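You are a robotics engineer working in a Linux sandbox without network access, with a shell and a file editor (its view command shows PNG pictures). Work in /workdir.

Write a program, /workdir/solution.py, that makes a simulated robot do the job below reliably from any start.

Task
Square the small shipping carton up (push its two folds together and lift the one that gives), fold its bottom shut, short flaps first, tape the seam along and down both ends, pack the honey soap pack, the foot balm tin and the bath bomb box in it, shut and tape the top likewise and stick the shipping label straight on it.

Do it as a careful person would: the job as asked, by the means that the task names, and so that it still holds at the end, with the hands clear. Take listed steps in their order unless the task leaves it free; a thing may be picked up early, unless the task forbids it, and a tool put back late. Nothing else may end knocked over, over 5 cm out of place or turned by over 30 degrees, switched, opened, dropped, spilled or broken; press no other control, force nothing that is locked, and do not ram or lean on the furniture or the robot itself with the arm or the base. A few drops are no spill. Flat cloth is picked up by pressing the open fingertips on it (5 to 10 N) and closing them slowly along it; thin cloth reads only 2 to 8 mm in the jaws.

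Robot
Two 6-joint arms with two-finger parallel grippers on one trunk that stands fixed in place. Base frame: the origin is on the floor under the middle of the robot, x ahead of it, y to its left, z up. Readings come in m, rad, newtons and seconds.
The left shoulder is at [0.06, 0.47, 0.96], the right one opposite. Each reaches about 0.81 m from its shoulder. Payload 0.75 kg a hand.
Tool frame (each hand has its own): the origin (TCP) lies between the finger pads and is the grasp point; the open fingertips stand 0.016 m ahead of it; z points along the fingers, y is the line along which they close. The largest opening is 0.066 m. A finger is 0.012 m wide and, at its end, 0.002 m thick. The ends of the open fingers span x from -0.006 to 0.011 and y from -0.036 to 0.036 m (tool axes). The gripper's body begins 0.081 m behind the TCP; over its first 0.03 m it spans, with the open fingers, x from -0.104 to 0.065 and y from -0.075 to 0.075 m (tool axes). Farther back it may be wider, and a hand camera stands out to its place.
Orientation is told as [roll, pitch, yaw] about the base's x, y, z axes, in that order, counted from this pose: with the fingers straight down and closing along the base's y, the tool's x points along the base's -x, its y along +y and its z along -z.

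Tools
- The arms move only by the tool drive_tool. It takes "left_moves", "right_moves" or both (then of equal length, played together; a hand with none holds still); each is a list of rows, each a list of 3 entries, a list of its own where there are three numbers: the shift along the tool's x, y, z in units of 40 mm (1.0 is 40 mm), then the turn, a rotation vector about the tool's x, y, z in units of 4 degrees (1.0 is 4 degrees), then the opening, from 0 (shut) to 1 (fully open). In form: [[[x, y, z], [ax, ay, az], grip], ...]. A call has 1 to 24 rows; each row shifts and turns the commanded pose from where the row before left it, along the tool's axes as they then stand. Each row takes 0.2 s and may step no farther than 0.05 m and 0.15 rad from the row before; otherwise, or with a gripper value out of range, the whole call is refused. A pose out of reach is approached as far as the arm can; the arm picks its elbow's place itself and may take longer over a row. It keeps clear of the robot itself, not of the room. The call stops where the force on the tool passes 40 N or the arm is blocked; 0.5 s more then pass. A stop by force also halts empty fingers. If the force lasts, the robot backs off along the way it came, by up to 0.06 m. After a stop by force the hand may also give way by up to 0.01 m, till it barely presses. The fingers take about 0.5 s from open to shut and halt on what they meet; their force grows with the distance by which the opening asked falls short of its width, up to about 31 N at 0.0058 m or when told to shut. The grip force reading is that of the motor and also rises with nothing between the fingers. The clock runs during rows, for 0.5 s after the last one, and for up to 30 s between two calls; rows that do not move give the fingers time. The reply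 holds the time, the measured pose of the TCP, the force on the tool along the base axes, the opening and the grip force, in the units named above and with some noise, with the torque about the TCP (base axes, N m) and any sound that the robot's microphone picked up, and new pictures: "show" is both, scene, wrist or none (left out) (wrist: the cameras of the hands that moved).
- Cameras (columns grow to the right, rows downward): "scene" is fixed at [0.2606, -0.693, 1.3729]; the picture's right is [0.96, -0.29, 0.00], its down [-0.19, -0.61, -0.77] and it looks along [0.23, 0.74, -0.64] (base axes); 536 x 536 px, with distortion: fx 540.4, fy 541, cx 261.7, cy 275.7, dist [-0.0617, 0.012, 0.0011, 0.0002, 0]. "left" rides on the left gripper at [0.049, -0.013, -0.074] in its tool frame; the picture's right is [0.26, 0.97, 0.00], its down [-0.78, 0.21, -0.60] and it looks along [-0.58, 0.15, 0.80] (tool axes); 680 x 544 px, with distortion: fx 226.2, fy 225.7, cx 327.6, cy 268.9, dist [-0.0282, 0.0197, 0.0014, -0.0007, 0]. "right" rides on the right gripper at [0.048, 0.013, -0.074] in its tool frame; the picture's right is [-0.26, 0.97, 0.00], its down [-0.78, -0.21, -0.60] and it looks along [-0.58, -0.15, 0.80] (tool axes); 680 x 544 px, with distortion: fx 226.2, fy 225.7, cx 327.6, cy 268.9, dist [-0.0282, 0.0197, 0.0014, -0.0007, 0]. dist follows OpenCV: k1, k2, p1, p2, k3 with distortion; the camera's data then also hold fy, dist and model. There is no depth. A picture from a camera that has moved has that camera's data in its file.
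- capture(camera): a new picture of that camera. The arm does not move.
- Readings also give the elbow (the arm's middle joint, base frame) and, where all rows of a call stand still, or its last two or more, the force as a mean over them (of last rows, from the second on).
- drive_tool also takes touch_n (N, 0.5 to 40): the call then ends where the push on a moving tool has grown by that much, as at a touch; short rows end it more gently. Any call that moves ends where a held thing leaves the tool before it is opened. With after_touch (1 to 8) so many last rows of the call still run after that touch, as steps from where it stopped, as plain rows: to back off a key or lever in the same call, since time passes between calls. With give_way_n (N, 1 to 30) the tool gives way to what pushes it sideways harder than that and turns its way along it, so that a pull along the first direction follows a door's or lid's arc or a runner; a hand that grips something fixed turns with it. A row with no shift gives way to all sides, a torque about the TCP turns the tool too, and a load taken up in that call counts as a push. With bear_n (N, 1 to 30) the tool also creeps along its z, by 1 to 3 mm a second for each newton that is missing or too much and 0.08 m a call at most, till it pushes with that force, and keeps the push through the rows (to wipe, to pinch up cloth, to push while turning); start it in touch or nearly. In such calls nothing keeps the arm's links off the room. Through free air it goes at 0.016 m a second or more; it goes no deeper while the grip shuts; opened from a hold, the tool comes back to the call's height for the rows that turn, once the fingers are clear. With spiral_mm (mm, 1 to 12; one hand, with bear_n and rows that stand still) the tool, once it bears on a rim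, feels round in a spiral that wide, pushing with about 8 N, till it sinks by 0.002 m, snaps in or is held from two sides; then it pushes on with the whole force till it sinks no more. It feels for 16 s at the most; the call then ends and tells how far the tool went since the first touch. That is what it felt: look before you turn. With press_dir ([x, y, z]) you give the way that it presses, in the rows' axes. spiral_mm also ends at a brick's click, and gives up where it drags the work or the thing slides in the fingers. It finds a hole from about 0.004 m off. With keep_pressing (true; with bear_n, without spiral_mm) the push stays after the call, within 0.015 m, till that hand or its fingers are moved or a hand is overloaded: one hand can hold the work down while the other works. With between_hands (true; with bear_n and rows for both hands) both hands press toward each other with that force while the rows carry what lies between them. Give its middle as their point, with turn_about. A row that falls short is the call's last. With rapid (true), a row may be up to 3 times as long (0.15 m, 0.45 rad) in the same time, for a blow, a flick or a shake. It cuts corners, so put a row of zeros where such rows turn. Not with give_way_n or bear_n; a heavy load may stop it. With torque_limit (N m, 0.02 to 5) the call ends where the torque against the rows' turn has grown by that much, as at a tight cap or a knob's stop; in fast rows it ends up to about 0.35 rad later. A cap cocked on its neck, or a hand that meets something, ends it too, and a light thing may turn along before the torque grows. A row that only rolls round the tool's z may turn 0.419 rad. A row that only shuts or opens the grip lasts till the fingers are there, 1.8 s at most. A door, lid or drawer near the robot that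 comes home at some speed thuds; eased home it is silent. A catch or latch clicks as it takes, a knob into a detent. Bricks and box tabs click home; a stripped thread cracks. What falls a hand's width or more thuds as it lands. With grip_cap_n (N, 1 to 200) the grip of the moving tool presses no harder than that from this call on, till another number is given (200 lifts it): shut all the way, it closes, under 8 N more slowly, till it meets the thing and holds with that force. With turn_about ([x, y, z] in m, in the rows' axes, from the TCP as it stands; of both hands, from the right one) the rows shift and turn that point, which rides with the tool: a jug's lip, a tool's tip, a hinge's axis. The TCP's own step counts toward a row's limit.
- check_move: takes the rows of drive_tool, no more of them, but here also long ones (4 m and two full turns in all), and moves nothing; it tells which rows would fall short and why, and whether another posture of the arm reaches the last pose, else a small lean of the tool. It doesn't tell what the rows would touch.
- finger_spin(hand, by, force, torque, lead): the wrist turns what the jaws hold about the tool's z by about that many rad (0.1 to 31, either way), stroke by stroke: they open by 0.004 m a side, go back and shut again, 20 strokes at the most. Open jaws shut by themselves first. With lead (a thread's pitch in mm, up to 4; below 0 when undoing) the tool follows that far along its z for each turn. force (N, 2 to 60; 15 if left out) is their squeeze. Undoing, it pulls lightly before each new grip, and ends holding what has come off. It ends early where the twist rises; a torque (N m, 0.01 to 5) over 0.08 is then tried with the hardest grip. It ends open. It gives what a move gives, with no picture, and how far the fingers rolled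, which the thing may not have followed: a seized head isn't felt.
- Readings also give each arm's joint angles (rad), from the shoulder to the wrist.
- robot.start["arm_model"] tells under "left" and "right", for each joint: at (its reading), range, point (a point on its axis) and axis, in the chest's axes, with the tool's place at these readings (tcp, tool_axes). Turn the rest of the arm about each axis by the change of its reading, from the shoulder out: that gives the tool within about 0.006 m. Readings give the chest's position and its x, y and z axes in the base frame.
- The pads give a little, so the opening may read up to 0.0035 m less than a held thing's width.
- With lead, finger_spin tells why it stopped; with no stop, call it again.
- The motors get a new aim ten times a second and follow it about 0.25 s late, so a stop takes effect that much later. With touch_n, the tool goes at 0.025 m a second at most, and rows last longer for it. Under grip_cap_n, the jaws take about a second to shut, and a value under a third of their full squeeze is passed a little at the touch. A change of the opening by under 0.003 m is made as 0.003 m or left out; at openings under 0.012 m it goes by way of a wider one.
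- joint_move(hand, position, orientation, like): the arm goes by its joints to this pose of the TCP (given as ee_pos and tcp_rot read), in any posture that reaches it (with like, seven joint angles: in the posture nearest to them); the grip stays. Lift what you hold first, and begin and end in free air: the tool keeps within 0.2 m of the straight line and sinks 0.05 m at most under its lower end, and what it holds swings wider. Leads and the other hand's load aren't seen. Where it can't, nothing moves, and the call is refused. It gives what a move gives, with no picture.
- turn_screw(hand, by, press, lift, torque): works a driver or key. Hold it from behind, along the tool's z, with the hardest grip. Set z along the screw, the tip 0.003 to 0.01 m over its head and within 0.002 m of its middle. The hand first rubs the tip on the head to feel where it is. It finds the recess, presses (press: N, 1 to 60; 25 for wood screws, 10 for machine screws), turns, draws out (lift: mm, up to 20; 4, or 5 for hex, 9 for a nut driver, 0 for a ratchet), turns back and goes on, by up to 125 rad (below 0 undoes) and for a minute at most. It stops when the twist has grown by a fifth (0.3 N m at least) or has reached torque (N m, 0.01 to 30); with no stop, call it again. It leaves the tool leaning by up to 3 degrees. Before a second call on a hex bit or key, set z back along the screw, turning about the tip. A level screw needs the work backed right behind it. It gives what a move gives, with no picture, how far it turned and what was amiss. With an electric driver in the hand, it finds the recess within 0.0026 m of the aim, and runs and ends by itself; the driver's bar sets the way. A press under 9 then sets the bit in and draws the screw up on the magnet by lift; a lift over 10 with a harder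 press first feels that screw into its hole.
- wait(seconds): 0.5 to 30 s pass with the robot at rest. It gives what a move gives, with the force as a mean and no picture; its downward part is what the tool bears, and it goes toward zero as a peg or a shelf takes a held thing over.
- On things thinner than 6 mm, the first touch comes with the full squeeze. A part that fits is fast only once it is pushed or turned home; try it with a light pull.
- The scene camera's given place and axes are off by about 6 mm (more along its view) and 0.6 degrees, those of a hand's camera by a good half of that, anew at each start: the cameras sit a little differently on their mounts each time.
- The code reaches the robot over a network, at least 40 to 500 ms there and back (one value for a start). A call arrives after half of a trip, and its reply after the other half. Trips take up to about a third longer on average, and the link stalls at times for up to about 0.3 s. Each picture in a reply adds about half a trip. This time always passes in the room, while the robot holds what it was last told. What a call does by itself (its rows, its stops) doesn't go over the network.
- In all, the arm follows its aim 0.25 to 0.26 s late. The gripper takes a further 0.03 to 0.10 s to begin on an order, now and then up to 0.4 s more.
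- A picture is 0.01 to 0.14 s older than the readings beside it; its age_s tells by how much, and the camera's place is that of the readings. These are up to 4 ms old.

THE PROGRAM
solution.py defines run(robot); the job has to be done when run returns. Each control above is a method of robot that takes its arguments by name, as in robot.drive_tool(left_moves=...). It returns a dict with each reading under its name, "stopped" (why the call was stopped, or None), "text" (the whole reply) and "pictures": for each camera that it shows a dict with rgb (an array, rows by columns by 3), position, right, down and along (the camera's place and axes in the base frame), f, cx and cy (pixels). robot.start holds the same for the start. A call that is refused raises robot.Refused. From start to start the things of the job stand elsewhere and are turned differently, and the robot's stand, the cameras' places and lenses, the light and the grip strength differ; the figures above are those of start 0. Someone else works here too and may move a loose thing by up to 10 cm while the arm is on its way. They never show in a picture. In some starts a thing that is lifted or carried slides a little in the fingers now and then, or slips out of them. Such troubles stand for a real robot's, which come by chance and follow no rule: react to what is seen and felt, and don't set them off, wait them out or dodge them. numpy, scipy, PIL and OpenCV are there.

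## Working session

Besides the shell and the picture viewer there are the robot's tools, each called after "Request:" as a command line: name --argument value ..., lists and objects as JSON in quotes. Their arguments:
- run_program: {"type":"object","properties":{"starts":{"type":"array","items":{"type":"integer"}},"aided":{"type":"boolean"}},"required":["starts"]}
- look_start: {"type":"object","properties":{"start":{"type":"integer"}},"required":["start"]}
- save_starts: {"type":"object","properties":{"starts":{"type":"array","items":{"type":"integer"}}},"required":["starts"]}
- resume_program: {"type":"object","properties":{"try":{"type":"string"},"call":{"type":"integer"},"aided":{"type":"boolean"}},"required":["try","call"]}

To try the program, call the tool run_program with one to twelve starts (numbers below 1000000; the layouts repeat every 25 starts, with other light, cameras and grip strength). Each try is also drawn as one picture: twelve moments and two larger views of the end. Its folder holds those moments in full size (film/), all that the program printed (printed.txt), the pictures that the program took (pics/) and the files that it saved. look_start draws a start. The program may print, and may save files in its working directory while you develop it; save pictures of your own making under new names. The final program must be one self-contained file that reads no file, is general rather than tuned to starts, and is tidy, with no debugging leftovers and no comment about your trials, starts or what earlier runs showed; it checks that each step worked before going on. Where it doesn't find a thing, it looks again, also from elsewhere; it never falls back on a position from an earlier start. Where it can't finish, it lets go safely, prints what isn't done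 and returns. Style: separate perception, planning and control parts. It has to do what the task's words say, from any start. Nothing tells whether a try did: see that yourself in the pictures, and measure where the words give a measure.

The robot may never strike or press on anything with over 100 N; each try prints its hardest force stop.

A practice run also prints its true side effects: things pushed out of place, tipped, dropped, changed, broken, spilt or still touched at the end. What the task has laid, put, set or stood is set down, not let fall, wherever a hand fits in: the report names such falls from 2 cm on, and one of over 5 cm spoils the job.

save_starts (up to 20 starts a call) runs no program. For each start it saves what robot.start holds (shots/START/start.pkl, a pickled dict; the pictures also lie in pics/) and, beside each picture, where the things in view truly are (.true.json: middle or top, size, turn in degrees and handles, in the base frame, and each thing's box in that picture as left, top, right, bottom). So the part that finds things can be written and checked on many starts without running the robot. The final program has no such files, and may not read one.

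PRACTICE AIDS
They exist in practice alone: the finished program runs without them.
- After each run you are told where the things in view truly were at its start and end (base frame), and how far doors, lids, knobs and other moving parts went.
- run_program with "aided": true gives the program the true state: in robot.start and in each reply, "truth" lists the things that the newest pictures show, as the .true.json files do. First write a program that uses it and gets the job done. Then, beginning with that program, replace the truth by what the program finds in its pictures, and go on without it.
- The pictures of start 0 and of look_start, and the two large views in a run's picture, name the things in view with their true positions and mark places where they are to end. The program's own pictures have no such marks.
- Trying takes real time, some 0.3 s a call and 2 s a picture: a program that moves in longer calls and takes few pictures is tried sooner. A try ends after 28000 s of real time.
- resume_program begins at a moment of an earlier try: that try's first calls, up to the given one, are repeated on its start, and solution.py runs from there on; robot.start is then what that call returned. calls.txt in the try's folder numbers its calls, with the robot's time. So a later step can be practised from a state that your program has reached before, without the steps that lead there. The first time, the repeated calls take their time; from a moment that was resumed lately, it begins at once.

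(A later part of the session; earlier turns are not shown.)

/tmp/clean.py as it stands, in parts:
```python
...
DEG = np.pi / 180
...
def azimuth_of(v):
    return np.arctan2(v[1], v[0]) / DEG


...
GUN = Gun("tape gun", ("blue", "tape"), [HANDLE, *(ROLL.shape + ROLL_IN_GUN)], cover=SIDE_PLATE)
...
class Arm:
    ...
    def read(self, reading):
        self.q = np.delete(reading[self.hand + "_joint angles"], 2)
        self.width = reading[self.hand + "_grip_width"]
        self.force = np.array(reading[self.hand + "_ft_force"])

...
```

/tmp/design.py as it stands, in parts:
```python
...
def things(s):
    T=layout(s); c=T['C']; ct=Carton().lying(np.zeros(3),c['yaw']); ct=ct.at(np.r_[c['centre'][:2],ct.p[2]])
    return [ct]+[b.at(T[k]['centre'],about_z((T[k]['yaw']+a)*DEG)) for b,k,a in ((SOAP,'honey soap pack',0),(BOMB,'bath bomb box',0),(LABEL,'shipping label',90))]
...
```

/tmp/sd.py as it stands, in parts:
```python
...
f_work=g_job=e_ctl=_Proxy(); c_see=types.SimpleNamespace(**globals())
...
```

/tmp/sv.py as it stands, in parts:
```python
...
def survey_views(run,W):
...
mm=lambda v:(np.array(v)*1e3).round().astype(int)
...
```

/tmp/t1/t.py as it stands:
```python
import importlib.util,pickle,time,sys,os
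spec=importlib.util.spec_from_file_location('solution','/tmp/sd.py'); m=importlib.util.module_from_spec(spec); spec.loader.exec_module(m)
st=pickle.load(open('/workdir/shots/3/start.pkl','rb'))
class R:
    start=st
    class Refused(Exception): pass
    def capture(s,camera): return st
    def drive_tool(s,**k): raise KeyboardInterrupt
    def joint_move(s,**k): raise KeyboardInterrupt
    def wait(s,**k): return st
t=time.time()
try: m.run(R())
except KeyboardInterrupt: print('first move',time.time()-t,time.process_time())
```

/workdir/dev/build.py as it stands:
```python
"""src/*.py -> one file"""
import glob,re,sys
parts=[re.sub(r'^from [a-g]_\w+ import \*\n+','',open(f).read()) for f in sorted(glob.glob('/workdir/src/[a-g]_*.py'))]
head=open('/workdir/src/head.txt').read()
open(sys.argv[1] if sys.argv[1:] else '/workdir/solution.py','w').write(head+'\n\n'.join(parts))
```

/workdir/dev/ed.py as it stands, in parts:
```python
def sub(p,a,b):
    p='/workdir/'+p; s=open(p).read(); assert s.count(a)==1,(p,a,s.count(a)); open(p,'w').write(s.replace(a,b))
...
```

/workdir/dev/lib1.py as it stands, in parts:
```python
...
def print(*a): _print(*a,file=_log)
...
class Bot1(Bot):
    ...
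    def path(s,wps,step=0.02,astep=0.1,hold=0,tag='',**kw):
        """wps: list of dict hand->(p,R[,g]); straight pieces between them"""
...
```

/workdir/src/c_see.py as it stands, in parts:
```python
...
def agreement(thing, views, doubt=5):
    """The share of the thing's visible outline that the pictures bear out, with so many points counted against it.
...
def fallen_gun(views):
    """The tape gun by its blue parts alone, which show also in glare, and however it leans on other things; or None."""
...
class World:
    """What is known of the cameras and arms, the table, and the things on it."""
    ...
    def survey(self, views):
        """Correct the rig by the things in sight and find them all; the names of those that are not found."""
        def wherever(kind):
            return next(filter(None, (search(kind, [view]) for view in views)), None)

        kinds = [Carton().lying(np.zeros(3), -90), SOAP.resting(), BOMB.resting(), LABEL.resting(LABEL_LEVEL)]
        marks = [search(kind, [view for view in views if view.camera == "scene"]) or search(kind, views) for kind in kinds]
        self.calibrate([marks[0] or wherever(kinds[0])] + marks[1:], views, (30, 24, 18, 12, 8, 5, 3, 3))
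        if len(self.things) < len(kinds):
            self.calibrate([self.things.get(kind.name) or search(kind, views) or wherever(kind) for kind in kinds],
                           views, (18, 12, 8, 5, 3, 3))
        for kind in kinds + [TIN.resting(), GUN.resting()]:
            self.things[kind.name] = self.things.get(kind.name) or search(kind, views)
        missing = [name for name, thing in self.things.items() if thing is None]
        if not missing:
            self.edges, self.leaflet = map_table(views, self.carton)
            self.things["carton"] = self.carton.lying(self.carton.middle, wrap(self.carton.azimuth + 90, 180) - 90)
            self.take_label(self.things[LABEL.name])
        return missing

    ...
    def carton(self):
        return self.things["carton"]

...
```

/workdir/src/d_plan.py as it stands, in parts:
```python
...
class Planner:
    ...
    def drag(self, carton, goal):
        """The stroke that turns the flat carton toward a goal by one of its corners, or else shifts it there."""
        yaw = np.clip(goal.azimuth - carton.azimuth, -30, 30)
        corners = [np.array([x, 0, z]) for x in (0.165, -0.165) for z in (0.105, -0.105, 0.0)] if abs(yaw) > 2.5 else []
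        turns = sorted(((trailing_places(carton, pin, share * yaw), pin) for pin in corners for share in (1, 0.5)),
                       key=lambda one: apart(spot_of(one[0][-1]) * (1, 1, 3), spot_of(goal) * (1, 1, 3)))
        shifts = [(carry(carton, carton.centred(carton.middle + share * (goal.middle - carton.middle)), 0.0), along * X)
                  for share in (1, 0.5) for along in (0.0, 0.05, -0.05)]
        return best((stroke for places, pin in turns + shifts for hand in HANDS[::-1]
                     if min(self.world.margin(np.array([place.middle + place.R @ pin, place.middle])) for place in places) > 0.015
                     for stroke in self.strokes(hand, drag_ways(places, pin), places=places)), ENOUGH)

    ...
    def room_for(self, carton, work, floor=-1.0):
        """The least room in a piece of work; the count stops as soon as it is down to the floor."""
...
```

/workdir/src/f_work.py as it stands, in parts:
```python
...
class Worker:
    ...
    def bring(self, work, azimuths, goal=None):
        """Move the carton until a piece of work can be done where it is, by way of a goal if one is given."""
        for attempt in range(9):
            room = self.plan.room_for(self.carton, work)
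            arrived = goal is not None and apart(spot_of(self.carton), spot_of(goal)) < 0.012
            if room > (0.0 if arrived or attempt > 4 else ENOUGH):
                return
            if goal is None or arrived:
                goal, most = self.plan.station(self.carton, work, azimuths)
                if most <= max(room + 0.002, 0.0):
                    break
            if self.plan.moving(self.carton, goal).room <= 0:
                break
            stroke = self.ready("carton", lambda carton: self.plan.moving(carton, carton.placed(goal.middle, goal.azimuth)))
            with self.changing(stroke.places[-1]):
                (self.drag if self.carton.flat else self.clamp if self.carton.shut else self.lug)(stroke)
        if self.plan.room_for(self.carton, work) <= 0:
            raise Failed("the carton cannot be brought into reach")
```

View /tmp/a.png

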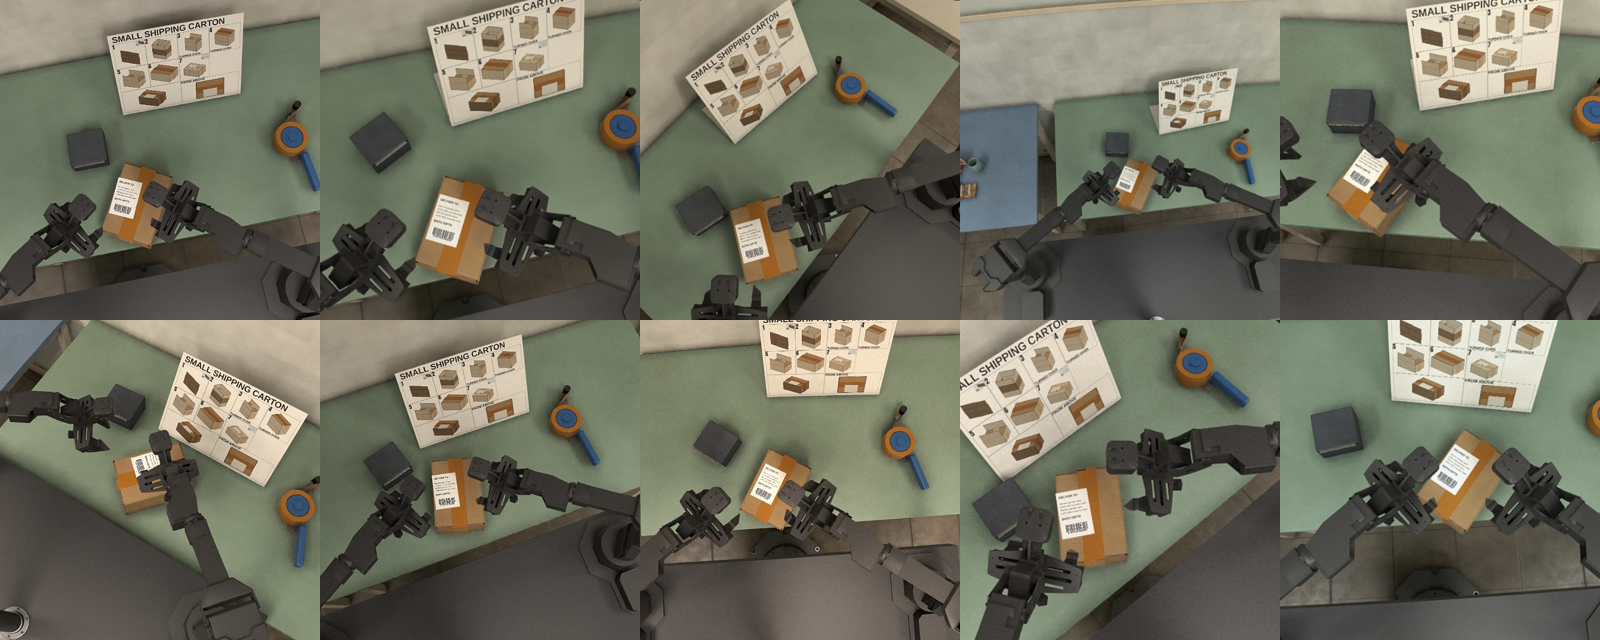

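```bash
cd /workdir; export OMP_NUM_THREADS=1; sed -n '/^def fallen_gun/,/^def gun_in_view/p' src/c_see.py | head -60; PYTHONPATH=dev:$PYTHONPATH python3 - <<'EOF'
from ed import *
sub('src/f_work.py','''            if goal is None or arrived:
''','''            if goal is None or arrived and not (self.carton.flat and self.plan.room_for(goal, work) > 0):
''')
sub('src/d_plan.py','''        corners = [np.array([x, 0, z]) for x in (0.165, -0.165) for z in (0.105, -0.105, 0.0)] if abs(yaw) > 2.5 else []
''','''        askew = abs(yaw) > (2.5 if np.linalg.norm(goal.middle - carton.middle) > 0.008 else 1.2)
        corners = [np.array([x, 0, z]) for x in (0.165, -0.165) for z in (0.105, -0.105, 0.0) if askew]
''')
sub('src/c_see.py','''        missing = [name for name, thing in self.things.items() if thing is None]
''','''        self.things[GUN.name] = self.things[GUN.name] or fallen_gun(views)
        missing = [name for name, thing in self.things.items() if thing is None]
''')
EOF
cat > /tmp/sv4.py <<'EOF'
import sys; sys.path.insert(0,'/tmp')
from sv import *
for run in ('091_start64','090_start37'):
    W=World(); views=survey_views(run,W); t=time.time()
    print(run,W.survey(views),(W.rig.errors[[*range(6),*range(18,24)]]/DEG).round(1),time.time()-t)
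    print([t and (t.name[:6],*mm(t.middle).tolist(),round(float(agreement(t,views)),2)) for t in W.things.values()])
    g=fallen_gun(views); print(g and (mm(g.middle),g.upright,g.leaning,azimuth_of(g.R[:,0])),azimuth_of(W.things[GUN.name].R[:,0]))
EOF
timeout 70 python3 /tmp/sv4.py > /tmp/o4.txt 2>&1 &
timeout 75 python3 dev/dry.py 15 Q 2>&1 | tail; wait; cat /tmp/o4.txt; grep -h offsets runs/091_start64/log.txt runs/090_start37/log.txt
python3 dev/build.py /tmp/clean.py; python3 -m pyflakes /tmp/clean.py 2>&1 | head; python3 - <<'EOF'
import ast,re,collections
s=open('/tmp/clean.py').read(); T=ast.parse(s); words=collections.Counter(re.findall(r'\w+',s))
names={n.name for n in ast.walk(T) if isinstance(n,(ast.FunctionDef,ast.ClassDef))}|{t.id for n in T.body if isinstance(n,ast.Assign) for x in n.targets for t in ast.walk(x) if isinstance(t,ast.Name)}
print('unused',[n for n in names if words[n]<2]); print('longest',max(map(len,s.split('\n'))),s.count('\n'))
EOF
grep -n "#" /tmp/clean.py | grep -v "# ====" | cut -c1-150; grep -n -i "print(\|open(\|trial\|truth\|\bruns\?\b\|debug" /tmp/clean.py | cut -c1-150
```

```text
def fallen_gun(views):
    """The tape gun by its blue parts alone, which show also in glare, and however it leans on other things; or None."""
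    raised = BARE_HANDLE.at((TABLE + 0.035) * Z)
    handles = [best_fit([raised.centred(place, about_z(a * DEG)) for a in range(0, 180, 15)], ANYHOW, views)
               for place in sightings(raised, views)]
    handle, share = max(handles, key=lambda fit: fit[1], default=(None, 0.0))
    if share < 0.5:
        return None
    guesses = [BLUE_OF_GUN.at(handle.p - R @ HANDLE.mean(0), R) for a, b in itertools.product((0, 180), range(0, 360, 15))
               for R in [handle.R @ about_z(a * DEG) @ turn(b * DEG * X)]]
    found, share = best_fit([guess for guess in guesses if guess.bulk()[..., 2].min() > TABLE - 0.04], ANYHOW, views)
    if share < SURE:
        return None
    gun = GUN.at(found.p, found.R)
    return gun if gun.leaning else gun.lies()[0]


def locate(guesses, views):
    """A thing in the state that fits the pictures best, at its expected place or else elsewhere; or None.

    The more pictures there are, the less well one place can fit them all.
    """
    def evidence(fit):
        return agreement(fit[0], views, DOUBT) if fit[0] else 0.0

    found, share = max((best_fit([guess], spread_of(guess), views) for guess in guesses), key=evidence)
    if share > CERTAIN:
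        return found
    found, share = max([(found, share)] + [best_fit(guesses_for(guess, views), spread_of(guess), views) for guess in guesses],
                       key=evidence)
    if share > max(SURE - 0.02 * (len(views) - 3), 0.48):
        return found
    return fallen_gun(views) if guesses[0].name == GUN.name else None


def confirm(thing, views):
    """The thing corrected by pictures from close by, or None if it is no longer there."""
    found = refine([thing], [spread_of(thing) / 25], views, (14, 9, 5, 3))[0]
    return found if agreement(found, views) > SURE and np.linalg.norm(found.middle - thing.middle) < 0.012 else None


def short_flap_angle(carton, side, views):
    """The angle at which a folded short flap's edge shows as a step from its lit face to the dim inside."""
    hinge, along, _ = carton.hinge(side)
    angles = np.arange(30, 116, 2)
    outward, face = np.array([carton.flap_axes(side, a) for a in angles]).swapaxes(0, 1)[:, :, None]
    edge = hinge + np.linspace(-0.055, 0.055, 12)[:, None] * along + FLAP * outward + CARD / 2 * face
    contrast = np.zeros(len(angles))
    for view in views:
        pixels = view.project(edge)
        normal = (view.project(edge + 0.002 * along) - pixels)[..., ::-1] * (1, -1)
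        normal *= 2 * np.sign((normal * (view.project(edge + 0.002 * outward) - pixels)).sum(-1, keepdims=True))
        inner, outer = pixels - normal, pixels + normal
        seen = (view.inside(pixels) & (sample(view.body(carton.colours), inner) > 0.5)
                & (sample(view.dark & (view.material != MATERIALS.index("card")), outer) < 0.5))
        step = np.log((sample(view.grey, inner) + 0.015) / (sample(view.grey, outer) + 0.015))
        contrast += (np.clip(step, -0.1, 0.3) * seen).mean(1)
    return angles[contrast.argmax()] if contrast.max() > 0.35 else carton.flap(side)


15 OK cpu 55 sim 1314 S(44,-2,-46) P(42,5,-60) 
091_start64 [] [ 0.1  0.4  0.1  0.  -0.3  4.7  0.3  0.3  0.1 -0.8 -0.5 -3.9] 16.28747582435608
[('carton', 332, -253, 746, 1.0), ('honey ', 342, 199, 754, 0.92), ('bath b', 360, 16, 761, 0.95), ('label', 552, 100, 815, 0.95), ('foot b', 525, -30, 755, 0.8), ('tape g', 511, -553, 768, 0.71), ('feeder', 552, 100, 815, 0.0)]
(array([ 510, -551,  769]), True, np.False_, np.float64(4.977335673364571)) 4.328296543909533
090_start37 [] [-0.3 -0.2  0.2 -0.1  1.3  1.5 -0.5 -0.2 -0.6  2.8  1.9 -4. ] 12.028340101242065
[('carton', 443, -218, 747, 0.99), ('honey ', 380, 109, 754, 0.89), ('bath b', 360, 180, 761, 0.89), ('label', 579, 129, 815, 0.96), ('foot b', 335, 32, 755, 0.77), ('tape g', 500, -568, 769, 0.67), ('feeder', 579, 129, 815, 0.0)]
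(array([ 499, -567,  769]), True, np.False_, np.float64(5.508764556345108)) 5.144889776170484
   edge 0.23 leaflet [692 -221 740] offsets [ 0.1  0.4  0.1  0.  -0.3  4.7  0.3  0.3  0.1 -0.8 -0.5 -3.9] seal [390 -20] -50 pack [365 15] -45
   edge 0.27 leaflet [797 -215 740] offsets [-0.3 -0.2  0.2 -0.1  1.3  1.5 -0.5 -0.2 -0.6  2.8  1.9 -4. ] seal [415 -15] -45 pack [380 20] -45
python3.13: No module named pyflakes
unused []
longest 143 2796
17:# Geometry and arm kinematics
180:# The things of the job, as groups of blocks
404:# The label's x runs from its free end into the feeder.
424:# The robot: a hand's body in tool axes, and the trunk with the arms' pedestals.
467:# Perception: things and cameras fitted to outlines in the pictures
470:# Hue of each material as (log R/G, log G/B), counted from that of the table top.
476:# How far a thing may be from where it is expected: shift (m), turn and a carton's angles (rad).
990:# Planning: postures, ways through free air and choice among ways of working
1453:# Planning: the ways of the hands for each piece of work
1454:#
1455:# A way is a list of poses that begins in free air. Where a piece of work
1456:# can be done in several ways, they come in the order of preference.
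1830:# Control: soft arms with friction, driven by compensated joint aims
1843:# What a hand bears: the weight (N), and where it acts in tool axes.
2061:# Seeing, planning and moving together: the means that all steps share
2360:# The job, step by step
3:The file runs from the general to the particular: geometry, models of the things, perception,
268:    """The tape gun. Its origin is in its roller; x runs from the handle to the nose, y toward the tape roll."""
294:    """Four walls and eight flaps. Its x runs along the seam, its z toward the flaps that are worked on.
404:# The label's x runs from its free end into the feeder.
506:    run = np.einsum("pi,bij->pbj", points - eye, inverse) + 1e-12
507:    enters, leaves = np.sort([(-1 - start) / run, (1 - start) / run], 0)
2769:        print(f"Trouble in the step '{words}': {failure}")
2788:def run(robot):
2794:            print("Not done: " + "; ".join(words for words, _ in steps[done:]))
2796:    print("The carton is packed, taped and labelled.")
```

```bash
cd /workdir; rm -rf /tmp/src_092; cp -r src /tmp/src_092; python3 dev/build.py; cp solution.py /tmp/sd.py; cp solution.py /tmp/solution_092.py; cd /tmp/t1; python3 t.py; tail -12 /workdir/solution.py
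```

```text
first move 0.014669179916381836 0.711284636
        return False


def run(robot):
    job = Job(robot)
    steps = job.steps()
    for done, (words, step) in enumerate(steps):
        if not job.attempt(words, step):
            job.attempt("let go", job.withdraw)
            print("Not done: " + "; ".join(words for words, _ in steps[done:]))
            return
    print("The carton is packed, taped and labelled.")
```

Request:
run_program --starts '[110,111,112,113,114,115,116,117,118,119]'

```text
start 110: the program ran to its end; ended at 2394 s after 1663 calls; force stops 0; side effects: none; picture: runs/092_start110/film.png
truly, at the start (base frame, m): small shipping carton middle [0.348, -0.21, 0.742], turned -77.0 degrees; honey soap pack middle [0.281, 0.097, 0.754], turned 72.0 degrees; small shipping carton inside top [0.305, -0.22, 0.818], turned -77.0 degrees; foot balm tin middle [0.549, -0.169, 0.756], turned 134.0 degrees; bath bomb box middle [0.386, 0.113, 0.761], turned 51.0 degrees; shipping label middle [0.495, 0.053, 0.815], turned -93.0 degrees; small shipping carton back top flap middle [0.468, -0.336, 0.751], turned to 0.0 degrees (shut 90.0, open 0.0); small shipping carton back wall middle [0.381, -0.356, 0.751], turned to 178.0 degrees (shut 90.0, open 0.0); small shipping carton front top flap middle [0.435, -0.19, 0.742], turned to 0.0 degrees (shut 90.0, open 0.0); small shipping carton left top flap middle [0.423, -0.157, 0.748], turned to 0.0 degrees (shut 90.0, open 0.0); small shipping carton back bottom flap middle [0.295, -0.375, 0.751], turned to 0.0 degrees (shut 90.0, open 0.0); small shipping carton left wall middle [0.341, -0.175, 0.748], turned to 2.0 degrees (shut 90.0, open 0.0); label feeder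 middle [0.521, 0.051, 0.777], turned -93.0 degrees; small shipping carton front bottom flap middle [0.262, -0.229, 0.742], turned to 0.0 degrees (shut 90.0, open 0.0); small shipping carton left bottom flap middle [0.258, -0.194, 0.748], turned to 0.0 degrees (shut 90.0, open 0.0); leaflet middle [0.715, -0.287, 0.873], turned -90.0 degrees
truly, at the end (base frame, m): small shipping carton middle [0.422, -0.056, 0.792], turned -46.0 degrees; shipping label middle [0.396, -0.089, 0.845], turned -133.0 degrees; small shipping carton right top flap middle [0.418, -0.162, 0.836], turned to 94.5 degrees (shut 90.0, open 0.0); blue tape gun middle [0.43, -0.638, 0.769], turned 4.0 degrees; small shipping carton back top flap middle [0.338, -0.136, 0.843], turned to 90.2 degrees (shut 90.0, open 0.0); small shipping carton back wall middle [0.311, -0.162, 0.792], turned to 89.9 degrees (shut 90.0, open 0.0); small shipping carton right wall middle [0.444, -0.19, 0.792], turned to 90.1 degrees (shut 90.0, open 0.0); small shipping carton front top flap middle [0.395, -0.082, 0.843], turned to 90.6 degrees (shut 90.0, open 0.0)
truly, parts that move: small shipping carton back top flap turns from 90 (shut) to 0 (open) degrees: 0 at the start, -73.6 to 90.6 on the way, 90.2 at the end; small shipping carton back wall turns from 90 (shut) to 0 (open) degrees: 178 at the start, 45 to 178 on the way, 89.9 at the end; small shipping carton front top flap turns from 90 (shut) to 0 (open) degrees: 0 at the start, -72.4 to 90.6 on the way, 90.6 at the end; small shipping carton left top flap turns from 90 (shut) to 0 (open) degrees: 0 at the start, 0 to 158 on the way, 94.9 at the end; small shipping carton back bottom flap turns from 90 (shut) to 0 (open) degrees: 0 at the start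, -1.3 to 90.8 on the way, 90 at the end; small shipping carton left wall turns from 90 (shut) to 0 (open) degrees: 2 at the start, 2 to 135 on the way, 90.1 at the end; small shipping carton front bottom flap turns from 90 (shut) to 0 (open) degrees: 0 at the start, -0.3 to 90.7 on the way, 90 at the end; small shipping carton left bottom flap turns from 90 (shut) to 0 (open) degrees: 0 at the start, -3.6 to 157.4 on the way, 89.7 at the end
Trouble in the step 'square the carton up': the carton cannot be brought into reach
Trouble in the step 'square the carton up': the carton does not stay open
Trouble in the step 'fold the long flaps of the bottom': a move was stopped: stopped in row 2 (right hand): the held thing left the tool; the commanded pose is now the measured one
The carton is packed, taped and labelled.

start 111: the program ran to its end; ended at 1919 s after 1295 calls; force stops 0; side effects: none; picture: runs/092_start111/film.png
truly, at the start (base frame, m): small shipping carton middle [0.308, -0.136, 0.742], turned -69.0 degrees; honey soap pack middle [0.302, 0.186, 0.754], turned 66.0 degrees; small shipping carton inside top [0.267, -0.153, 0.818], turned -69.0 degrees; foot balm tin middle [0.411, 0.065, 0.756], turned 78.0 degrees; bath bomb box middle [0.399, 0.168, 0.761], turned 129.0 degrees; shipping label middle [0.536, 0.133, 0.815], turned -87.0 degrees; small shipping carton left wall middle [0.295, -0.104, 0.748], turned to 2.0 degrees (shut 90.0, open 0.0); small shipping carton left top flap middle [0.374, -0.073, 0.748], turned to 0.0 degrees (shut 90.0, open 0.0); small shipping carton front top flap middle [0.391, -0.104, 0.742], turned to 0.0 degrees (shut 90.0, open 0.0); small shipping carton left bottom flap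 middle [0.216, -0.135, 0.748], turned to 0.0 degrees (shut 90.0, open 0.0); small shipping carton front bottom flap middle [0.225, -0.169, 0.742], turned to 0.0 degrees (shut 90.0, open 0.0); small shipping carton back wall middle [0.363, -0.276, 0.751], turned to 178.0 degrees (shut 90.0, open 0.0); small shipping carton back top flap middle [0.445, -0.244, 0.751], turned to 0.0 degrees (shut 90.0, open 0.0); small shipping carton back bottom flap middle [0.28, -0.308, 0.751], turned to 0.0 degrees (shut 90.0, open 0.0); leaflet middle [0.661, -0.219, 0.873], turned -91.0 degrees; label feeder middle [0.562, 0.134, 0.777], turned -87.0 degrees
truly, at the end (base frame, m): small shipping carton middle [0.429, 0.01, 0.792], turned -44.0 degrees; shipping label middle [0.402, -0.021, 0.845], turned -131.0 degrees; blue tape gun middle [0.509, -0.575, 0.769], turned 18.0 degrees; small shipping carton right top flap middle [0.427, -0.093, 0.839], turned to 90.0 degrees (shut 90.0, open 0.0)
truly, parts that move: small shipping carton left wall turns from 90 (shut) to 0 (open) degrees: 2 at the start, 2 to 135 on the way, 92.2 at the end; small shipping carton left top flap turns from 90 (shut) to 0 (open) degrees: 0 at the start, 0 to 158.7 on the way, 95.2 at the end; small shipping carton front top flap turns from 90 (shut) to 0 (open) degrees: 0 at the start, -72.5 to 90.3 on the way, 90.3 at the end; small shipping carton left bottom flap turns from 90 (shut) to 0 (open) degrees: 0 at the start, -0.5 to 158.7 on the way, 89.7 at the end; small shipping carton front bottom flap turns from 90 (shut) to 0 (open) degrees: 0 at the start, 0 to 90.7 on the way, 90 at the end; small shipping carton back wall turns from 90 (shut) to 0 (open) degrees: 178 at the start,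 45 to 178 on the way, 87.8 at the end; small shipping carton back top flap turns from 90 (shut) to 0 (open) degrees: 0 at the start, -73.6 to 90.4 on the way, 90 at the end; small shipping carton back bottom flap turns from 90 (shut) to 0 (open) degrees: 0 at the start, 0 to 90.7 on the way, 90 at the end
Trouble in the step 'pack the goods': the left hand does not hold what it should
Trouble in the step 'fold the short flaps of the top': a hand has met something on its way
The carton is packed, taped and labelled.

start 112: the program ran to its end; ended at 1875 s after 1298 calls; force stops 0; side effects: none; picture: runs/092_start112/film.png
truly, at the start (base frame, m): small shipping carton middle [0.445, -0.145, 0.742], turned -90.0 degrees; honey soap pack middle [0.385, 0.106, 0.754], turned 3.0 degrees; small shipping carton inside top [0.4, -0.145, 0.818], turned -90.0 degrees; foot balm tin middle [0.34, 0.031, 0.756], turned 69.0 degrees; bath bomb box middle [0.366, 0.178, 0.761], turned -86.0 degrees; shipping label middle [0.585, 0.125, 0.815], turned -90.0 degrees; small shipping carton back bottom flap middle [0.356, -0.295, 0.751], turned to 0.0 degrees (shut 90.0, open 0.0); small shipping carton front bottom flap middle [0.356, -0.145, 0.742], turned to 0.0 degrees (shut 90.0, open 0.0); small shipping carton left bottom flap middle [0.36, -0.11, 0.748], turned to 0.0 degrees (shut 90.0, open 0.0); small shipping carton back wall middle [0.445, -0.295, 0.751], turned to 178.0 degrees (shut 90.0, open 0.0); small shipping carton left wall middle [0.445, -0.11, 0.748], turned to 2.0 degrees (shut 90.0, open 0.0); small shipping carton back top flap middle [0.534, -0.295, 0.751], turned to 0.0 degrees (shut 90.0, open 0.0); small shipping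 carton front top flap middle [0.534, -0.145, 0.742], turned to 0.0 degrees (shut 90.0, open 0.0); small shipping carton left top flap middle [0.53, -0.11, 0.748], turned to 0.0 degrees (shut 90.0, open 0.0); label feeder middle [0.611, 0.125, 0.777], turned -90.0 degrees; blue tape gun middle [0.478, -0.553, 0.769], turned 5.0 degrees
truly, at the end (base frame, m): small shipping carton middle [0.446, 0.065, 0.792], turned -30.0 degrees; shipping label middle [0.428, 0.027, 0.845], turned -117.0 degrees; blue tape gun middle [0.49, -0.558, 0.769], turned 3.0 degrees
truly, parts that move: small shipping carton back bottom flap turns from 90 (shut) to 0 (open) degrees: 0 at the start, -0.1 to 90.6 on the way, 90 at the end; small shipping carton front bottom flap turns from 90 (shut) to 0 (open) degrees: 0 at the start, 0 to 90.6 on the way, 90 at the end; small shipping carton left bottom flap turns from 90 (shut) to 0 (open) degrees: 0 at the start, -0.2 to 158.9 on the way, 89.7 at the end; small shipping carton back wall turns from 90 (shut) to 0 (open) degrees: 178 at the start, 45 to 178 on the way, 89.6 at the end; small shipping carton left wall turns from 90 (shut) to 0 (open) degrees: 2 at the start, 2 to 135 on the way, 90.4 at the end; small shipping carton back top flap turns from 90 (shut) to 0 (open) degrees: 0 at the start, -73.5 to 90.6 on the way, 90.2 at the end; small shipping carton front top flap turns from 90 (shut) to 0 (open) degrees: 0 at the start, -72.4 to 90.7 on the way, 90.7 at the end; small shipping carton left top flap turns from 90 (shut) to 0 (open) degrees: 0 at the start, 0 to 158.2 on the way, 95.3 at the end
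Trouble in the step 'pack the goods': a move was stopped: stopped in row 5 (left hand): the held thing left the tool; the commanded pose is now the measured one
The carton is packed, taped and labelled.

start 113: the program ran to its end; ended at 1873 s after 1216 calls; force stops 0; side effects: none; picture: runs/092_start113/film.png
truly, at the start (base frame, m): small shipping carton middle [0.435, -0.159, 0.742], turned -101.0 degrees; honey soap pack middle [0.395, 0.269, 0.754], turned -20.0 degrees; small shipping carton inside top [0.391, -0.15, 0.818], turned -101.0 degrees; foot balm tin middle [0.383, 0.039, 0.756], turned 147.0 degrees; bath bomb box middle [0.485, 0.061, 0.761], turned 40.0 degrees; shipping label middle [0.535, 0.213, 0.815], turned -93.0 degrees; small shipping carton left bottom flap middle [0.358, -0.108, 0.748], turned to 0.0 degrees (shut 90.0, open 0.0); small shipping carton front bottom flap middle [0.348, -0.142, 0.742], turned to 0.0 degrees (shut 90.0, open 0.0); small shipping carton left wall middle [0.441, -0.124, 0.748], turned to 2.0 degrees (shut 90.0, open 0.0); small shipping carton back bottom flap middle [0.32, -0.289, 0.751], turned to 0.0 degrees (shut 90.0, open 0.0); small shipping carton back wall middle [0.407, -0.306, 0.751], turned to 178.0 degrees (shut 90.0, open 0.0); small shipping carton left top flap middle [0.525, -0.14, 0.748], turned to 0.0 degrees (shut 90.0, open 0.0); small shipping carton front top flap middle [0.522, -0.175, 0.742], turned to 0.0 degrees (shut 90.0, open 0.0); small shipping carton back top flap middle [0.494, -0.323, 0.751], turned to 0.0 degrees (shut 90.0, open 0.0); label feeder middle [0.561, 0.211, 0.777], turned -93.0 degrees; leaflet middle [0.687, -0.198,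 0.873], turned -89.0 degrees
truly, at the end (base frame, m): small shipping carton middle [0.439, -0.022, 0.792], turned -40.0 degrees; shipping label middle [0.415, -0.056, 0.845], turned -129.0 degrees; blue tape gun middle [0.479, -0.529, 0.769], turned 8.0 degrees; small shipping carton back top flap middle [0.366, -0.111, 0.843], turned to 90.2 degrees (shut 90.0, open 0.0); small shipping carton right top flap middle [0.446, -0.129, 0.835], turned to 95.9 degrees (shut 90.0, open 0.0); small shipping carton back wall middle [0.341, -0.14, 0.792], turned to 90.6 degrees (shut 90.0, open 0.0); small shipping carton right wall middle [0.476, -0.153, 0.792], turned to 89.4 degrees (shut 90.0, open 0.0)
truly, parts that move: small shipping carton left bottom flap turns from 90 (shut) to 0 (open) degrees: 0 at the start, 0 to 158.5 on the way, 89.7 at the end; small shipping carton front bottom flap turns from 90 (shut) to 0 (open) degrees: 0 at the start, 0 to 90.7 on the way, 90 at the end; small shipping carton left wall turns from 90 (shut) to 0 (open) degrees: 2 at the start, 2 to 135 on the way, 89.4 at the end; small shipping carton back bottom flap turns from 90 (shut) to 0 (open) degrees: 0 at the start, -0.2 to 90.7 on the way, 90 at the end; small shipping carton back wall turns from 90 (shut) to 0 (open) degrees: 178 at the start, 45 to 178 on the way, 90.6 at the end; small shipping carton left top flap turns from 90 (shut) to 0 (open) degrees: 0 at the start, -0.1 to 157.8 on the way, 96.8 at the end; small shipping carton front top flap turns from 90 (shut) to 0 (open) degrees: 0 at the start, -72.2 to 90.8 on the way, 90.7 at the end; small shipping carton back top flap turns from 90 (shut) to 0 (open) degrees: 0 at the start, -73.3 to 90.7 on the way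, 90.2 at the end
The carton is packed, taped and labelled.

start 114: the program ran to its end; ended at 1747 s after 1337 calls; force stops 0; side effects: none; picture: runs/092_start114/film.png
truly, at the start (base frame, m): small shipping carton middle [0.335, -0.177, 0.742], turned -91.0 degrees; honey soap pack middle [0.343, 0.198, 0.754], turned 47.0 degrees; small shipping carton inside top [0.29, -0.177, 0.818], turned -91.0 degrees; foot balm tin middle [0.526, -0.03, 0.756], turned -90.0 degrees; bath bomb box middle [0.361, 0.015, 0.761], turned -120.0 degrees; shipping label middle [0.553, 0.1, 0.815], turned -72.0 degrees; small shipping carton back top flap middle [0.421, -0.329, 0.751], turned to 0.0 degrees (shut 90.0, open 0.0); small shipping carton front top flap middle [0.424, -0.179, 0.742], turned to 0.0 degrees (shut 90.0, open 0.0); small shipping carton back wall middle [0.332, -0.327, 0.751], turned to 178.0 degrees (shut 90.0, open 0.0); small shipping carton left top flap middle [0.42, -0.144, 0.748], turned to 0.0 degrees (shut 90.0, open 0.0); small shipping carton left wall middle [0.336, -0.142, 0.748], turned to 2.0 degrees (shut 90.0, open 0.0); small shipping carton back bottom flap middle [0.244, -0.326, 0.751], turned to 0.0 degrees (shut 90.0, open 0.0); small shipping carton front bottom flap middle [0.246, -0.176, 0.742], turned to 0.0 degrees (shut 90.0, open 0.0); small shipping carton left bottom flap middle [0.251, -0.141, 0.748], turned to 0.0 degrees (shut 90.0, open 0.0); label feeder middle [0.578, 0.108, 0.777], turned -72.0 degrees; leaflet middle [0.717, -0.222, 0.873], turned -90.0 degrees
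truly, at the end (base frame, m): small shipping carton middle [0.413, -0.001, 0.792], turned -14.0 degrees; shipping label middle [0.41, -0.039, 0.845], turned -100.0 degrees; blue tape gun middle [0.503, -0.543, 0.769], turned 4.0 degrees; small shipping carton back top flap middle [0.386, -0.114, 0.843], turned to 90.2 degrees (shut 90.0, open 0.0); small shipping carton back wall middle [0.376, -0.151, 0.792], turned to 90.8 degrees (shut 90.0, open 0.0)
truly, parts that move: small shipping carton back top flap turns from 90 (shut) to 0 (open) degrees: 0 at the start, -73.7 to 90.7 on the way, 90.2 at the end; small shipping carton front top flap turns from 90 (shut) to 0 (open) degrees: 0 at the start, -73 to 90.7 on the way, 90.7 at the end; small shipping carton back wall turns from 90 (shut) to 0 (open) degrees: 178 at the start, 45 to 178 on the way, 90.8 at the end; small shipping carton left top flap turns from 90 (shut) to 0 (open) degrees: 0 at the start, -0.3 to 158 on the way, 96.4 at the end; small shipping carton left wall turns from 90 (shut) to 0 (open) degrees: 2 at the start, 2 to 135 on the way, 89.2 at the end; small shipping carton back bottom flap turns from 90 (shut) to 0 (open) degrees: 0 at the start, -0.2 to 90.6 on the way, 90 at the end; small shipping carton front bottom flap turns from 90 (shut) to 0 (open) degrees: 0 at the start, 0 to 90.7 on the way, 90 at the end; small shipping carton left bottom flap turns from 90 (shut) to 0 (open) degrees: 0 at the start, 0 to 158.4 on the way, 89.7 at the end
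Trouble in the step 'make room': a move was stopped: stopped in row 18 (left hand): the held thing left the tool; the commanded pose is now the measured one
The carton is packed, taped and labelled.

start 115: the program ran to its end; ended at 1845 s after 1256 calls; force stops 0; side effects: none; picture: runs/092_start115/film.png
truly, at the start (base frame, m): honey soap pack middle [0.471, 0.2, 0.754], turned 155.0 degrees; small shipping carton inside top [0.466, -0.149, 0.818], turned -95.0 degrees; foot balm tin middle [0.486, 0.04, 0.756], turned 83.0 degrees; bath bomb box middle [0.318, 0.09, 0.761], turned 85.0 degrees; shipping label middle [0.585, 0.125, 0.815], turned -90.0 degrees; small shipping carton back bottom flap middle [0.408, -0.294, 0.751], turned to 0.0 degrees (shut 90.0, open 0.0); small shipping carton front bottom flap middle [0.422, -0.144, 0.742], turned to 0.0 degrees (shut 90.0, open 0.0); small shipping carton left bottom flap middle [0.429, -0.11, 0.748], turned to 0.0 degrees (shut 90.0, open 0.0); small shipping carton right bottom flap middle [0.408, -0.329, 0.744], turned to -0.0 degrees (shut 90.0, open 0.0); small shipping carton back wall middle [0.496, -0.302, 0.751], turned to 178.0 degrees (shut 90.0, open 0.0); small shipping carton left wall middle [0.514, -0.118, 0.748], turned to 2.0 degrees (shut 90.0, open 0.0); small shipping carton right wall middle [0.493, -0.337, 0.744], turned to 2.0 degrees (shut 90.0, open 0.0); small shipping carton back top flap middle [0.585, -0.31, 0.751], turned to 0.0 degrees (shut 90.0, open 0.0); small shipping carton front top flap middle [0.599, -0.161, 0.742], turned to 0.0 degrees (shut 90.0, open 0.0); small shipping carton left top flap middle [0.598, -0.126, 0.748],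 turned to 0.0 degrees (shut 90.0, open 0.0); small shipping carton right top flap middle [0.578, -0.345, 0.744], turned to -0.0 degrees (shut 90.0, open 0.0)
truly, at the end (base frame, m): small shipping carton middle [0.447, 0.033, 0.792], turned -36.0 degrees; shipping label middle [0.424, -0.003, 0.845], turned -124.0 degrees; blue tape gun middle [0.49, -0.557, 0.769], turned 3.0 degrees
truly, parts that move: small shipping carton back bottom flap turns from 90 (shut) to 0 (open) degrees: 0 at the start, 0 to 90.7 on the way, 90 at the end; small shipping carton front bottom flap turns from 90 (shut) to 0 (open) degrees: 0 at the start, 0 to 90.7 on the way, 90 at the end; small shipping carton left bottom flap turns from 90 (shut) to 0 (open) degrees: 0 at the start, 0 to 158.3 on the way, 89.7 at the end; small shipping carton right bottom flap turns from 90 (shut) to 0 (open) degrees: -0 at the start, -1 to 160.4 on the way, 89.7 at the end; small shipping carton back wall turns from 90 (shut) to 0 (open) degrees: 178 at the start, 45 to 178 on the way, 90.2 at the end; small shipping carton left wall turns from 90 (shut) to 0 (open) degrees: 2 at the start, 2 to 135 on the way, 89.8 at the end; small shipping carton right wall turns from 90 (shut) to 0 (open) degrees: 2 at the start, 2 to 135 on the way, 89.8 at the end; small shipping carton back top flap turns from 90 (shut) to 0 (open) degrees: 0 at the start, -72.9 to 90.6 on the way, 90.2 at the end
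Trouble in the step 'stand it up': no free way for the arm
The carton is packed, taped and labelled.

start 116: the program ran to its end; ended at 2001 s after 1354 calls; force stops 0; side effects: none; picture: runs/092_start116/film.png
truly, at the start (base frame, m): small shipping carton middle [0.384, -0.177, 0.742], turned -75.0 degrees; honey soap pack middle [0.38, 0.146, 0.754], turned 56.0 degrees; small shipping carton inside top [0.341, -0.188, 0.818], turned -75.0 degrees; foot balm tin middle [0.399, 0.015, 0.756], turned 31.0 degrees; bath bomb box middle [0.575, -0.165, 0.761], turned -1.0 degrees; shipping label middle [0.559, 0.199, 0.815], turned -126.0 degrees; small shipping carton back bottom flap middle [0.337, -0.345, 0.751], turned to 0.0 degrees (shut 90.0, open 0.0); small shipping carton back wall middle [0.423, -0.321, 0.751], turned to 178.0 degrees (shut 90.0, open 0.0); small shipping carton back top flap middle [0.509, -0.298, 0.751], turned to 0.0 degrees (shut 90.0, open 0.0); small shipping carton front bottom flap middle [0.298, -0.2, 0.742], turned to 0.0 degrees (shut 90.0, open 0.0); small shipping carton left bottom flap middle [0.293, -0.165, 0.748], turned to 0.0 degrees (shut 90.0, open 0.0); small shipping carton left wall middle [0.375, -0.143, 0.748], turned to 2.0 degrees (shut 90.0, open 0.0); label feeder middle [0.58, 0.184, 0.777], turned -126.0 degrees; small shipping carton left top flap middle [0.457, -0.121, 0.748], turned to 0.0 degrees (shut 90.0, open 0.0); blue tape gun middle [0.503, -0.479, 0.769], turned 20.0 degrees; small shipping carton front top flap middle [0.47, -0.153, 0.742], turned to 0.0 degrees (shut 90.0, open 0.0)
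truly, at the end (base frame, m): small shipping carton middle [0.43, 0.076, 0.792], turned -29.0 degrees; shipping label middle [0.412, 0.036, 0.845], turned -119.0 degrees; blue tape gun middle [0.518, -0.475, 0.769], turned 18.0 degrees
truly, parts that move: small shipping carton back bottom flap turns from 90 (shut) to 0 (open) degrees: 0 at the start, -0.4 to 90.7 on the way, 90 at the end; small shipping carton back wall turns from 90 (shut) to 0 (open) degrees: 178 at the start, 45.1 to 178 on the way, 90.1 at the end; small shipping carton back top flap turns from 90 (shut) to 0 (open) degrees: 0 at the start, -74.4 to 90.7 on the way, 90.3 at the end; small shipping carton front bottom flap turns from 90 (shut) to 0 (open) degrees: 0 at the start, 0 to 90.7 on the way, 90 at the end; small shipping carton left bottom flap turns from 90 (shut) to 0 (open) degrees: 0 at the start, -0.6 to 158.8 on the way, 89.7 at the end; small shipping carton left wall turns from 90 (shut) to 0 (open) degrees: 2 at the start, 2 to 134.9 on the way, 89.9 at the end; small shipping carton left top flap turns from 90 (shut) to 0 (open) degrees: 0 at the start, 0 to 158.2 on the way, 95.1 at the end; small shipping carton front top flap turns from 90 (shut) to 0 (open) degrees: 0 at the start, -71.9 to 90.7 on the way, 90.6 at the end
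Trouble in the step 'pack the goods': a move was stopped: stopped in row 6 (left hand): the held thing left the tool; the commanded pose is now the measured one
The carton is packed, taped and labelled.

start 117: the program ran to its end; ended at 1800 s after 1368 calls; force stops 0; side effects: none; picture: runs/092_start117/film.png
truly, at the start (base frame, m): small shipping carton middle [0.384, -0.078, 0.742], turned -105.0 degrees; honey soap pack middle [0.411, 0.216, 0.754], turned -53.0 degrees; small shipping carton inside top [0.341, -0.067, 0.818], turned -105.0 degrees; foot balm tin middle [0.562, 0.058, 0.756], turned 4.0 degrees; bath bomb box middle [0.279, 0.129, 0.761], turned -89.0 degrees; shipping label middle [0.527, 0.173, 0.815], turned -91.0 degrees; label feeder middle [0.553, 0.172, 0.777], turned -91.0 degrees; small shipping carton left bottom flap middle [0.311, -0.023, 0.748], turned to 0.0 degrees (shut 90.0, open 0.0); small shipping carton left wall middle [0.393, -0.044, 0.748], turned to 2.0 degrees (shut 90.0, open 0.0); small shipping carton back wall middle [0.346, -0.223, 0.751], turned to 178.0 degrees (shut 90.0, open 0.0); small shipping carton front bottom flap middle [0.298, -0.056, 0.742], turned to 0.0 degrees (shut 90.0, open 0.0); small shipping carton back bottom flap middle [0.26, -0.201, 0.751], turned to 0.0 degrees (shut 90.0, open 0.0); small shipping carton front top flap middle [0.47, -0.101, 0.742], turned to 0.0 degrees (shut 90.0, open 0.0); small shipping carton left top flap middle [0.475, -0.066, 0.748], turned to 0.0 degrees (shut 90.0, open 0.0); small shipping carton back top flap middle [0.432, -0.246, 0.751], turned to 0.0 degrees (shut 90.0, open 0.0)
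truly, at the end (base frame, m): small shipping carton middle [0.432, 0.071, 0.792], turned -31.0 degrees; shipping label middle [0.411, 0.037, 0.845], turned -119.0 degrees; blue tape gun middle [0.559, -0.52, 0.769], turned 3.0 degrees
truly, parts that move: small shipping carton left bottom flap turns from 90 (shut) to 0 (open) degrees: 0 at the start, -1.5 to 158.8 on the way, 89.7 at the end; small shipping carton left wall turns from 90 (shut) to 0 (open) degrees: 2 at the start, 2 to 135 on the way, 92.2 at the end; small shipping carton back wall turns from 90 (shut) to 0 (open) degrees: 178 at the start, 45 to 178 on the way, 87.8 at the end; small shipping carton front bottom flap turns from 90 (shut) to 0 (open) degrees: 0 at the start, 0 to 90.4 on the way, 90 at the end; small shipping carton back bottom flap turns from 90 (shut) to 0 (open) degrees: 0 at the start, 0 to 90.5 on the way, 90 at the end; small shipping carton front top flap turns from 90 (shut) to 0 (open) degrees: 0 at the start, -73 to 90.4 on the way, 90.3 at the end; small shipping carton left top flap turns from 90 (shut) to 0 (open) degrees: 0 at the start, 0 to 158.5 on the way, 95 at the end; small shipping carton back top flap turns from 90 (shut) to 0 (open) degrees: 0 at the start, -73.8 to 90.4 on the way, 90 at the end
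Trouble in the step 'make room': a move was stopped: stopped in row 9 (left hand): the held thing left the tool; the commanded pose is now the measured one
Trouble in the step 'fold the short flaps of the top': a hand has met something on its way
Trouble in the step 'tape the seam of the top': a move was stopped: stopped in row 7 (right hand): the held thing left the tool; the commanded pose is now the measured one
The carton is packed, taped and labelled.

start 118: the program ran to its end; ended at 2240 s after 1651 calls; force stops 0; side effects: none; picture: runs/092_start118/film.png
truly, at the start (base frame, m): small shipping carton middle [0.453, -0.266, 0.742], turned -23.0 degrees; honey soap pack middle [0.423, 0.132, 0.754], turned 119.0 degrees; small shipping carton inside top [0.435, -0.307, 0.818], turned -23.0 degrees; foot balm tin middle [0.374, -0.065, 0.756], turned -134.0 degrees; bath bomb box middle [0.379, 0.036, 0.761], turned 95.0 degrees; shipping label middle [0.572, -0.024, 0.815], turned -101.0 degrees; small shipping carton front bottom flap middle [0.418, -0.348, 0.742], turned to 0.0 degrees (shut 90.0, open 0.0); small shipping carton left bottom flap middle [0.387, -0.331, 0.748], turned to 0.0 degrees (shut 90.0, open 0.0); small shipping carton back bottom flap middle [0.557, -0.406, 0.751], turned to 0.0 degrees (shut 90.0, open 0.0); small shipping carton left wall middle [0.42, -0.252, 0.748], turned to 2.0 degrees (shut 90.0, open 0.0); small shipping carton back wall middle [0.591, -0.324, 0.751], turned to 178.0 degrees (shut 90.0, open 0.0); small shipping carton left top flap middle [0.453, -0.174, 0.748], turned to 0.0 degrees (shut 90.0, open 0.0); small shipping carton front top flap middle [0.487, -0.184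, 0.742], turned to 0.0 degrees (shut 90.0, open 0.0); blue tape gun middle [0.493, -0.626, 0.769], turned -2.0 degrees; small shipping carton back top flap middle [0.625, -0.242, 0.751], turned to 0.0 degrees (shut 90.0, open 0.0); label feeder middle [0.597, -0.029, 0.777], turned -101.0 degrees
truly, at the end (base frame, m): small shipping carton middle [0.405, -0.027, 0.792], turned -30.0 degrees; shipping label middle [0.393, -0.066, 0.845], turned -118.0 degrees; small shipping carton back top flap middle [0.354, -0.13, 0.843], turned to 90.1 degrees (shut 90.0, open 0.0); small shipping carton back wall middle [0.335, -0.163, 0.792], turned to 92.6 degrees (shut 90.0, open 0.0); small shipping carton right top flap middle [0.433, -0.133, 0.835], turned to 95.8 degrees (shut 90.0, open 0.0); blue tape gun middle [0.5, -0.634, 0.769], turned -4.0 degrees; small shipping carton right wall middle [0.467, -0.151, 0.792], turned to 87.4 degrees (shut 90.0, open 0.0)
truly, parts that move: small shipping carton front bottom flap turns from 90 (shut) to 0 (open) degrees: 0 at the start, 0 to 90.4 on the way, 90 at the end; small shipping carton left bottom flap turns from 90 (shut) to 0 (open) degrees: 0 at the start, 0 to 158.6 on the way, 89.7 at the end; small shipping carton back bottom flap turns from 90 (shut) to 0 (open) degrees: 0 at the start, 0 to 90.5 on the way, 90 at the end; small shipping carton left wall turns from 90 (shut) to 0 (open) degrees: 2 at the start, 2 to 134.9 on the way, 87.4 at the end; small shipping carton back wall turns from 90 (shut) to 0 (open) degrees: 178 at the start, 45.1 to 178 on the way, 92.6 at the end; small shipping carton left top flap turns from 90 (shut) to 0 (open) degrees: 0 at the start, 0 to 157.9 on the way, 94 at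 the end; small shipping carton front top flap turns from 90 (shut) to 0 (open) degrees: 0 at the start, -72.3 to 90.4 on the way, 90.4 at the end; small shipping carton back top flap turns from 90 (shut) to 0 (open) degrees: 0 at the start, -73.2 to 90.5 on the way, 90.1 at the end
Trouble in the step 'tape the seam of the bottom': the seam is out of reach as the tape gun hangs
Trouble in the step 'tape the seam of the bottom': the seam is out of reach as the tape gun hangs
Trouble in the step 'tape the seam of the bottom': the seam is out of reach as the tape gun hangs
Trouble in the step 'put the gun back and check the seam of the bottom': a move was stopped: stopped in row 7 (right hand): the held thing left the tool; the commanded pose is now the measured one
The carton is packed, taped and labelled.

start 119: the program ran to its end; ended at 1948 s after 1250 calls; force stops 0; side effects: none; picture: runs/092_start119/film.png
truly, at the start (base frame, m): small shipping carton middle [0.416, -0.154, 0.742], turned -103.0 degrees; honey soap pack middle [0.427, 0.233, 0.754], turned -160.0 degrees; small shipping carton inside top [0.373, -0.144, 0.818], turned -103.0 degrees; foot balm tin middle [0.281, 0.182, 0.756], turned -169.0 degrees; bath bomb box middle [0.349, 0.082, 0.761], turned 51.0 degrees; shipping label middle [0.538, 0.065, 0.815], turned -104.0 degrees; small shipping carton back wall middle [0.383, -0.3, 0.751], turned to 178.0 degrees (shut 90.0, open 0.0); small shipping carton back bottom flap middle [0.296, -0.28, 0.751], turned to 0.0 degrees (shut 90.0, open 0.0); small shipping carton front bottom flap middle [0.33, -0.134, 0.742], turned to 0.0 degrees (shut 90.0, open 0.0); small shipping carton left bottom flap middle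 [0.341, -0.101, 0.748], turned to 0.0 degrees (shut 90.0, open 0.0); small shipping carton left wall middle [0.424, -0.12, 0.748], turned to 2.0 degrees (shut 90.0, open 0.0); small shipping carton back top flap middle [0.47, -0.32, 0.751], turned to 0.0 degrees (shut 90.0, open 0.0); label feeder middle [0.564, 0.059, 0.777], turned -104.0 degrees; small shipping carton front top flap middle [0.503, -0.174, 0.742], turned to 0.0 degrees (shut 90.0, open 0.0); small shipping carton left top flap middle [0.507, -0.139, 0.748], turned to 0.0 degrees (shut 90.0, open 0.0)
truly, at the end (base frame, m): small shipping carton middle [0.428, 0.007, 0.792], turned -42.0 degrees; shipping label middle [0.404, -0.029, 0.845], turned -130.0 degrees; blue tape gun middle [0.518, -0.528, 0.769], turned 3.0 degrees; small shipping carton back top flap middle [0.355, -0.082, 0.843], turned to 90.1 degrees (shut 90.0, open 0.0); small shipping carton right top flap middle [0.433, -0.102, 0.835], turned to 95.7 degrees (shut 90.0, open 0.0); small shipping carton back wall middle [0.329, -0.111, 0.792], turned to 92.3 degrees (shut 90.0, open 0.0)
truly, parts that move: small shipping carton back wall turns from 90 (shut) to 0 (open) degrees: 178 at the start, 45 to 178 on the way, 92.3 at the end; small shipping carton back bottom flap turns from 90 (shut) to 0 (open) degrees: 0 at the start, -0.6 to 90.6 on the way, 90 at the end; small shipping carton front bottom flap turns from 90 (shut) to 0 (open) degrees: 0 at the start, 0 to 90.5 on the way, 90 at the end; small shipping carton left bottom flap turns from 90 (shut) to 0 (open) degrees: 0 at the start, 0 to 158.2 on the way, 89.7 at the end; small shipping carton left wall turns from 90 (shut) to 0 (open) degrees: 2 at the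 start, 2 to 135 on the way, 87.7 at the end; small shipping carton back top flap turns from 90 (shut) to 0 (open) degrees: 0 at the start, -73.3 to 90.5 on the way, 90.1 at the end; small shipping carton front top flap turns from 90 (shut) to 0 (open) degrees: 0 at the start, -72.3 to 90.5 on the way, 90.5 at the end; small shipping carton left top flap turns from 90 (shut) to 0 (open) degrees: 0 at the start, -0.1 to 158.5 on the way, 95.2 at the end
The carton is packed, taped and labelled.
```

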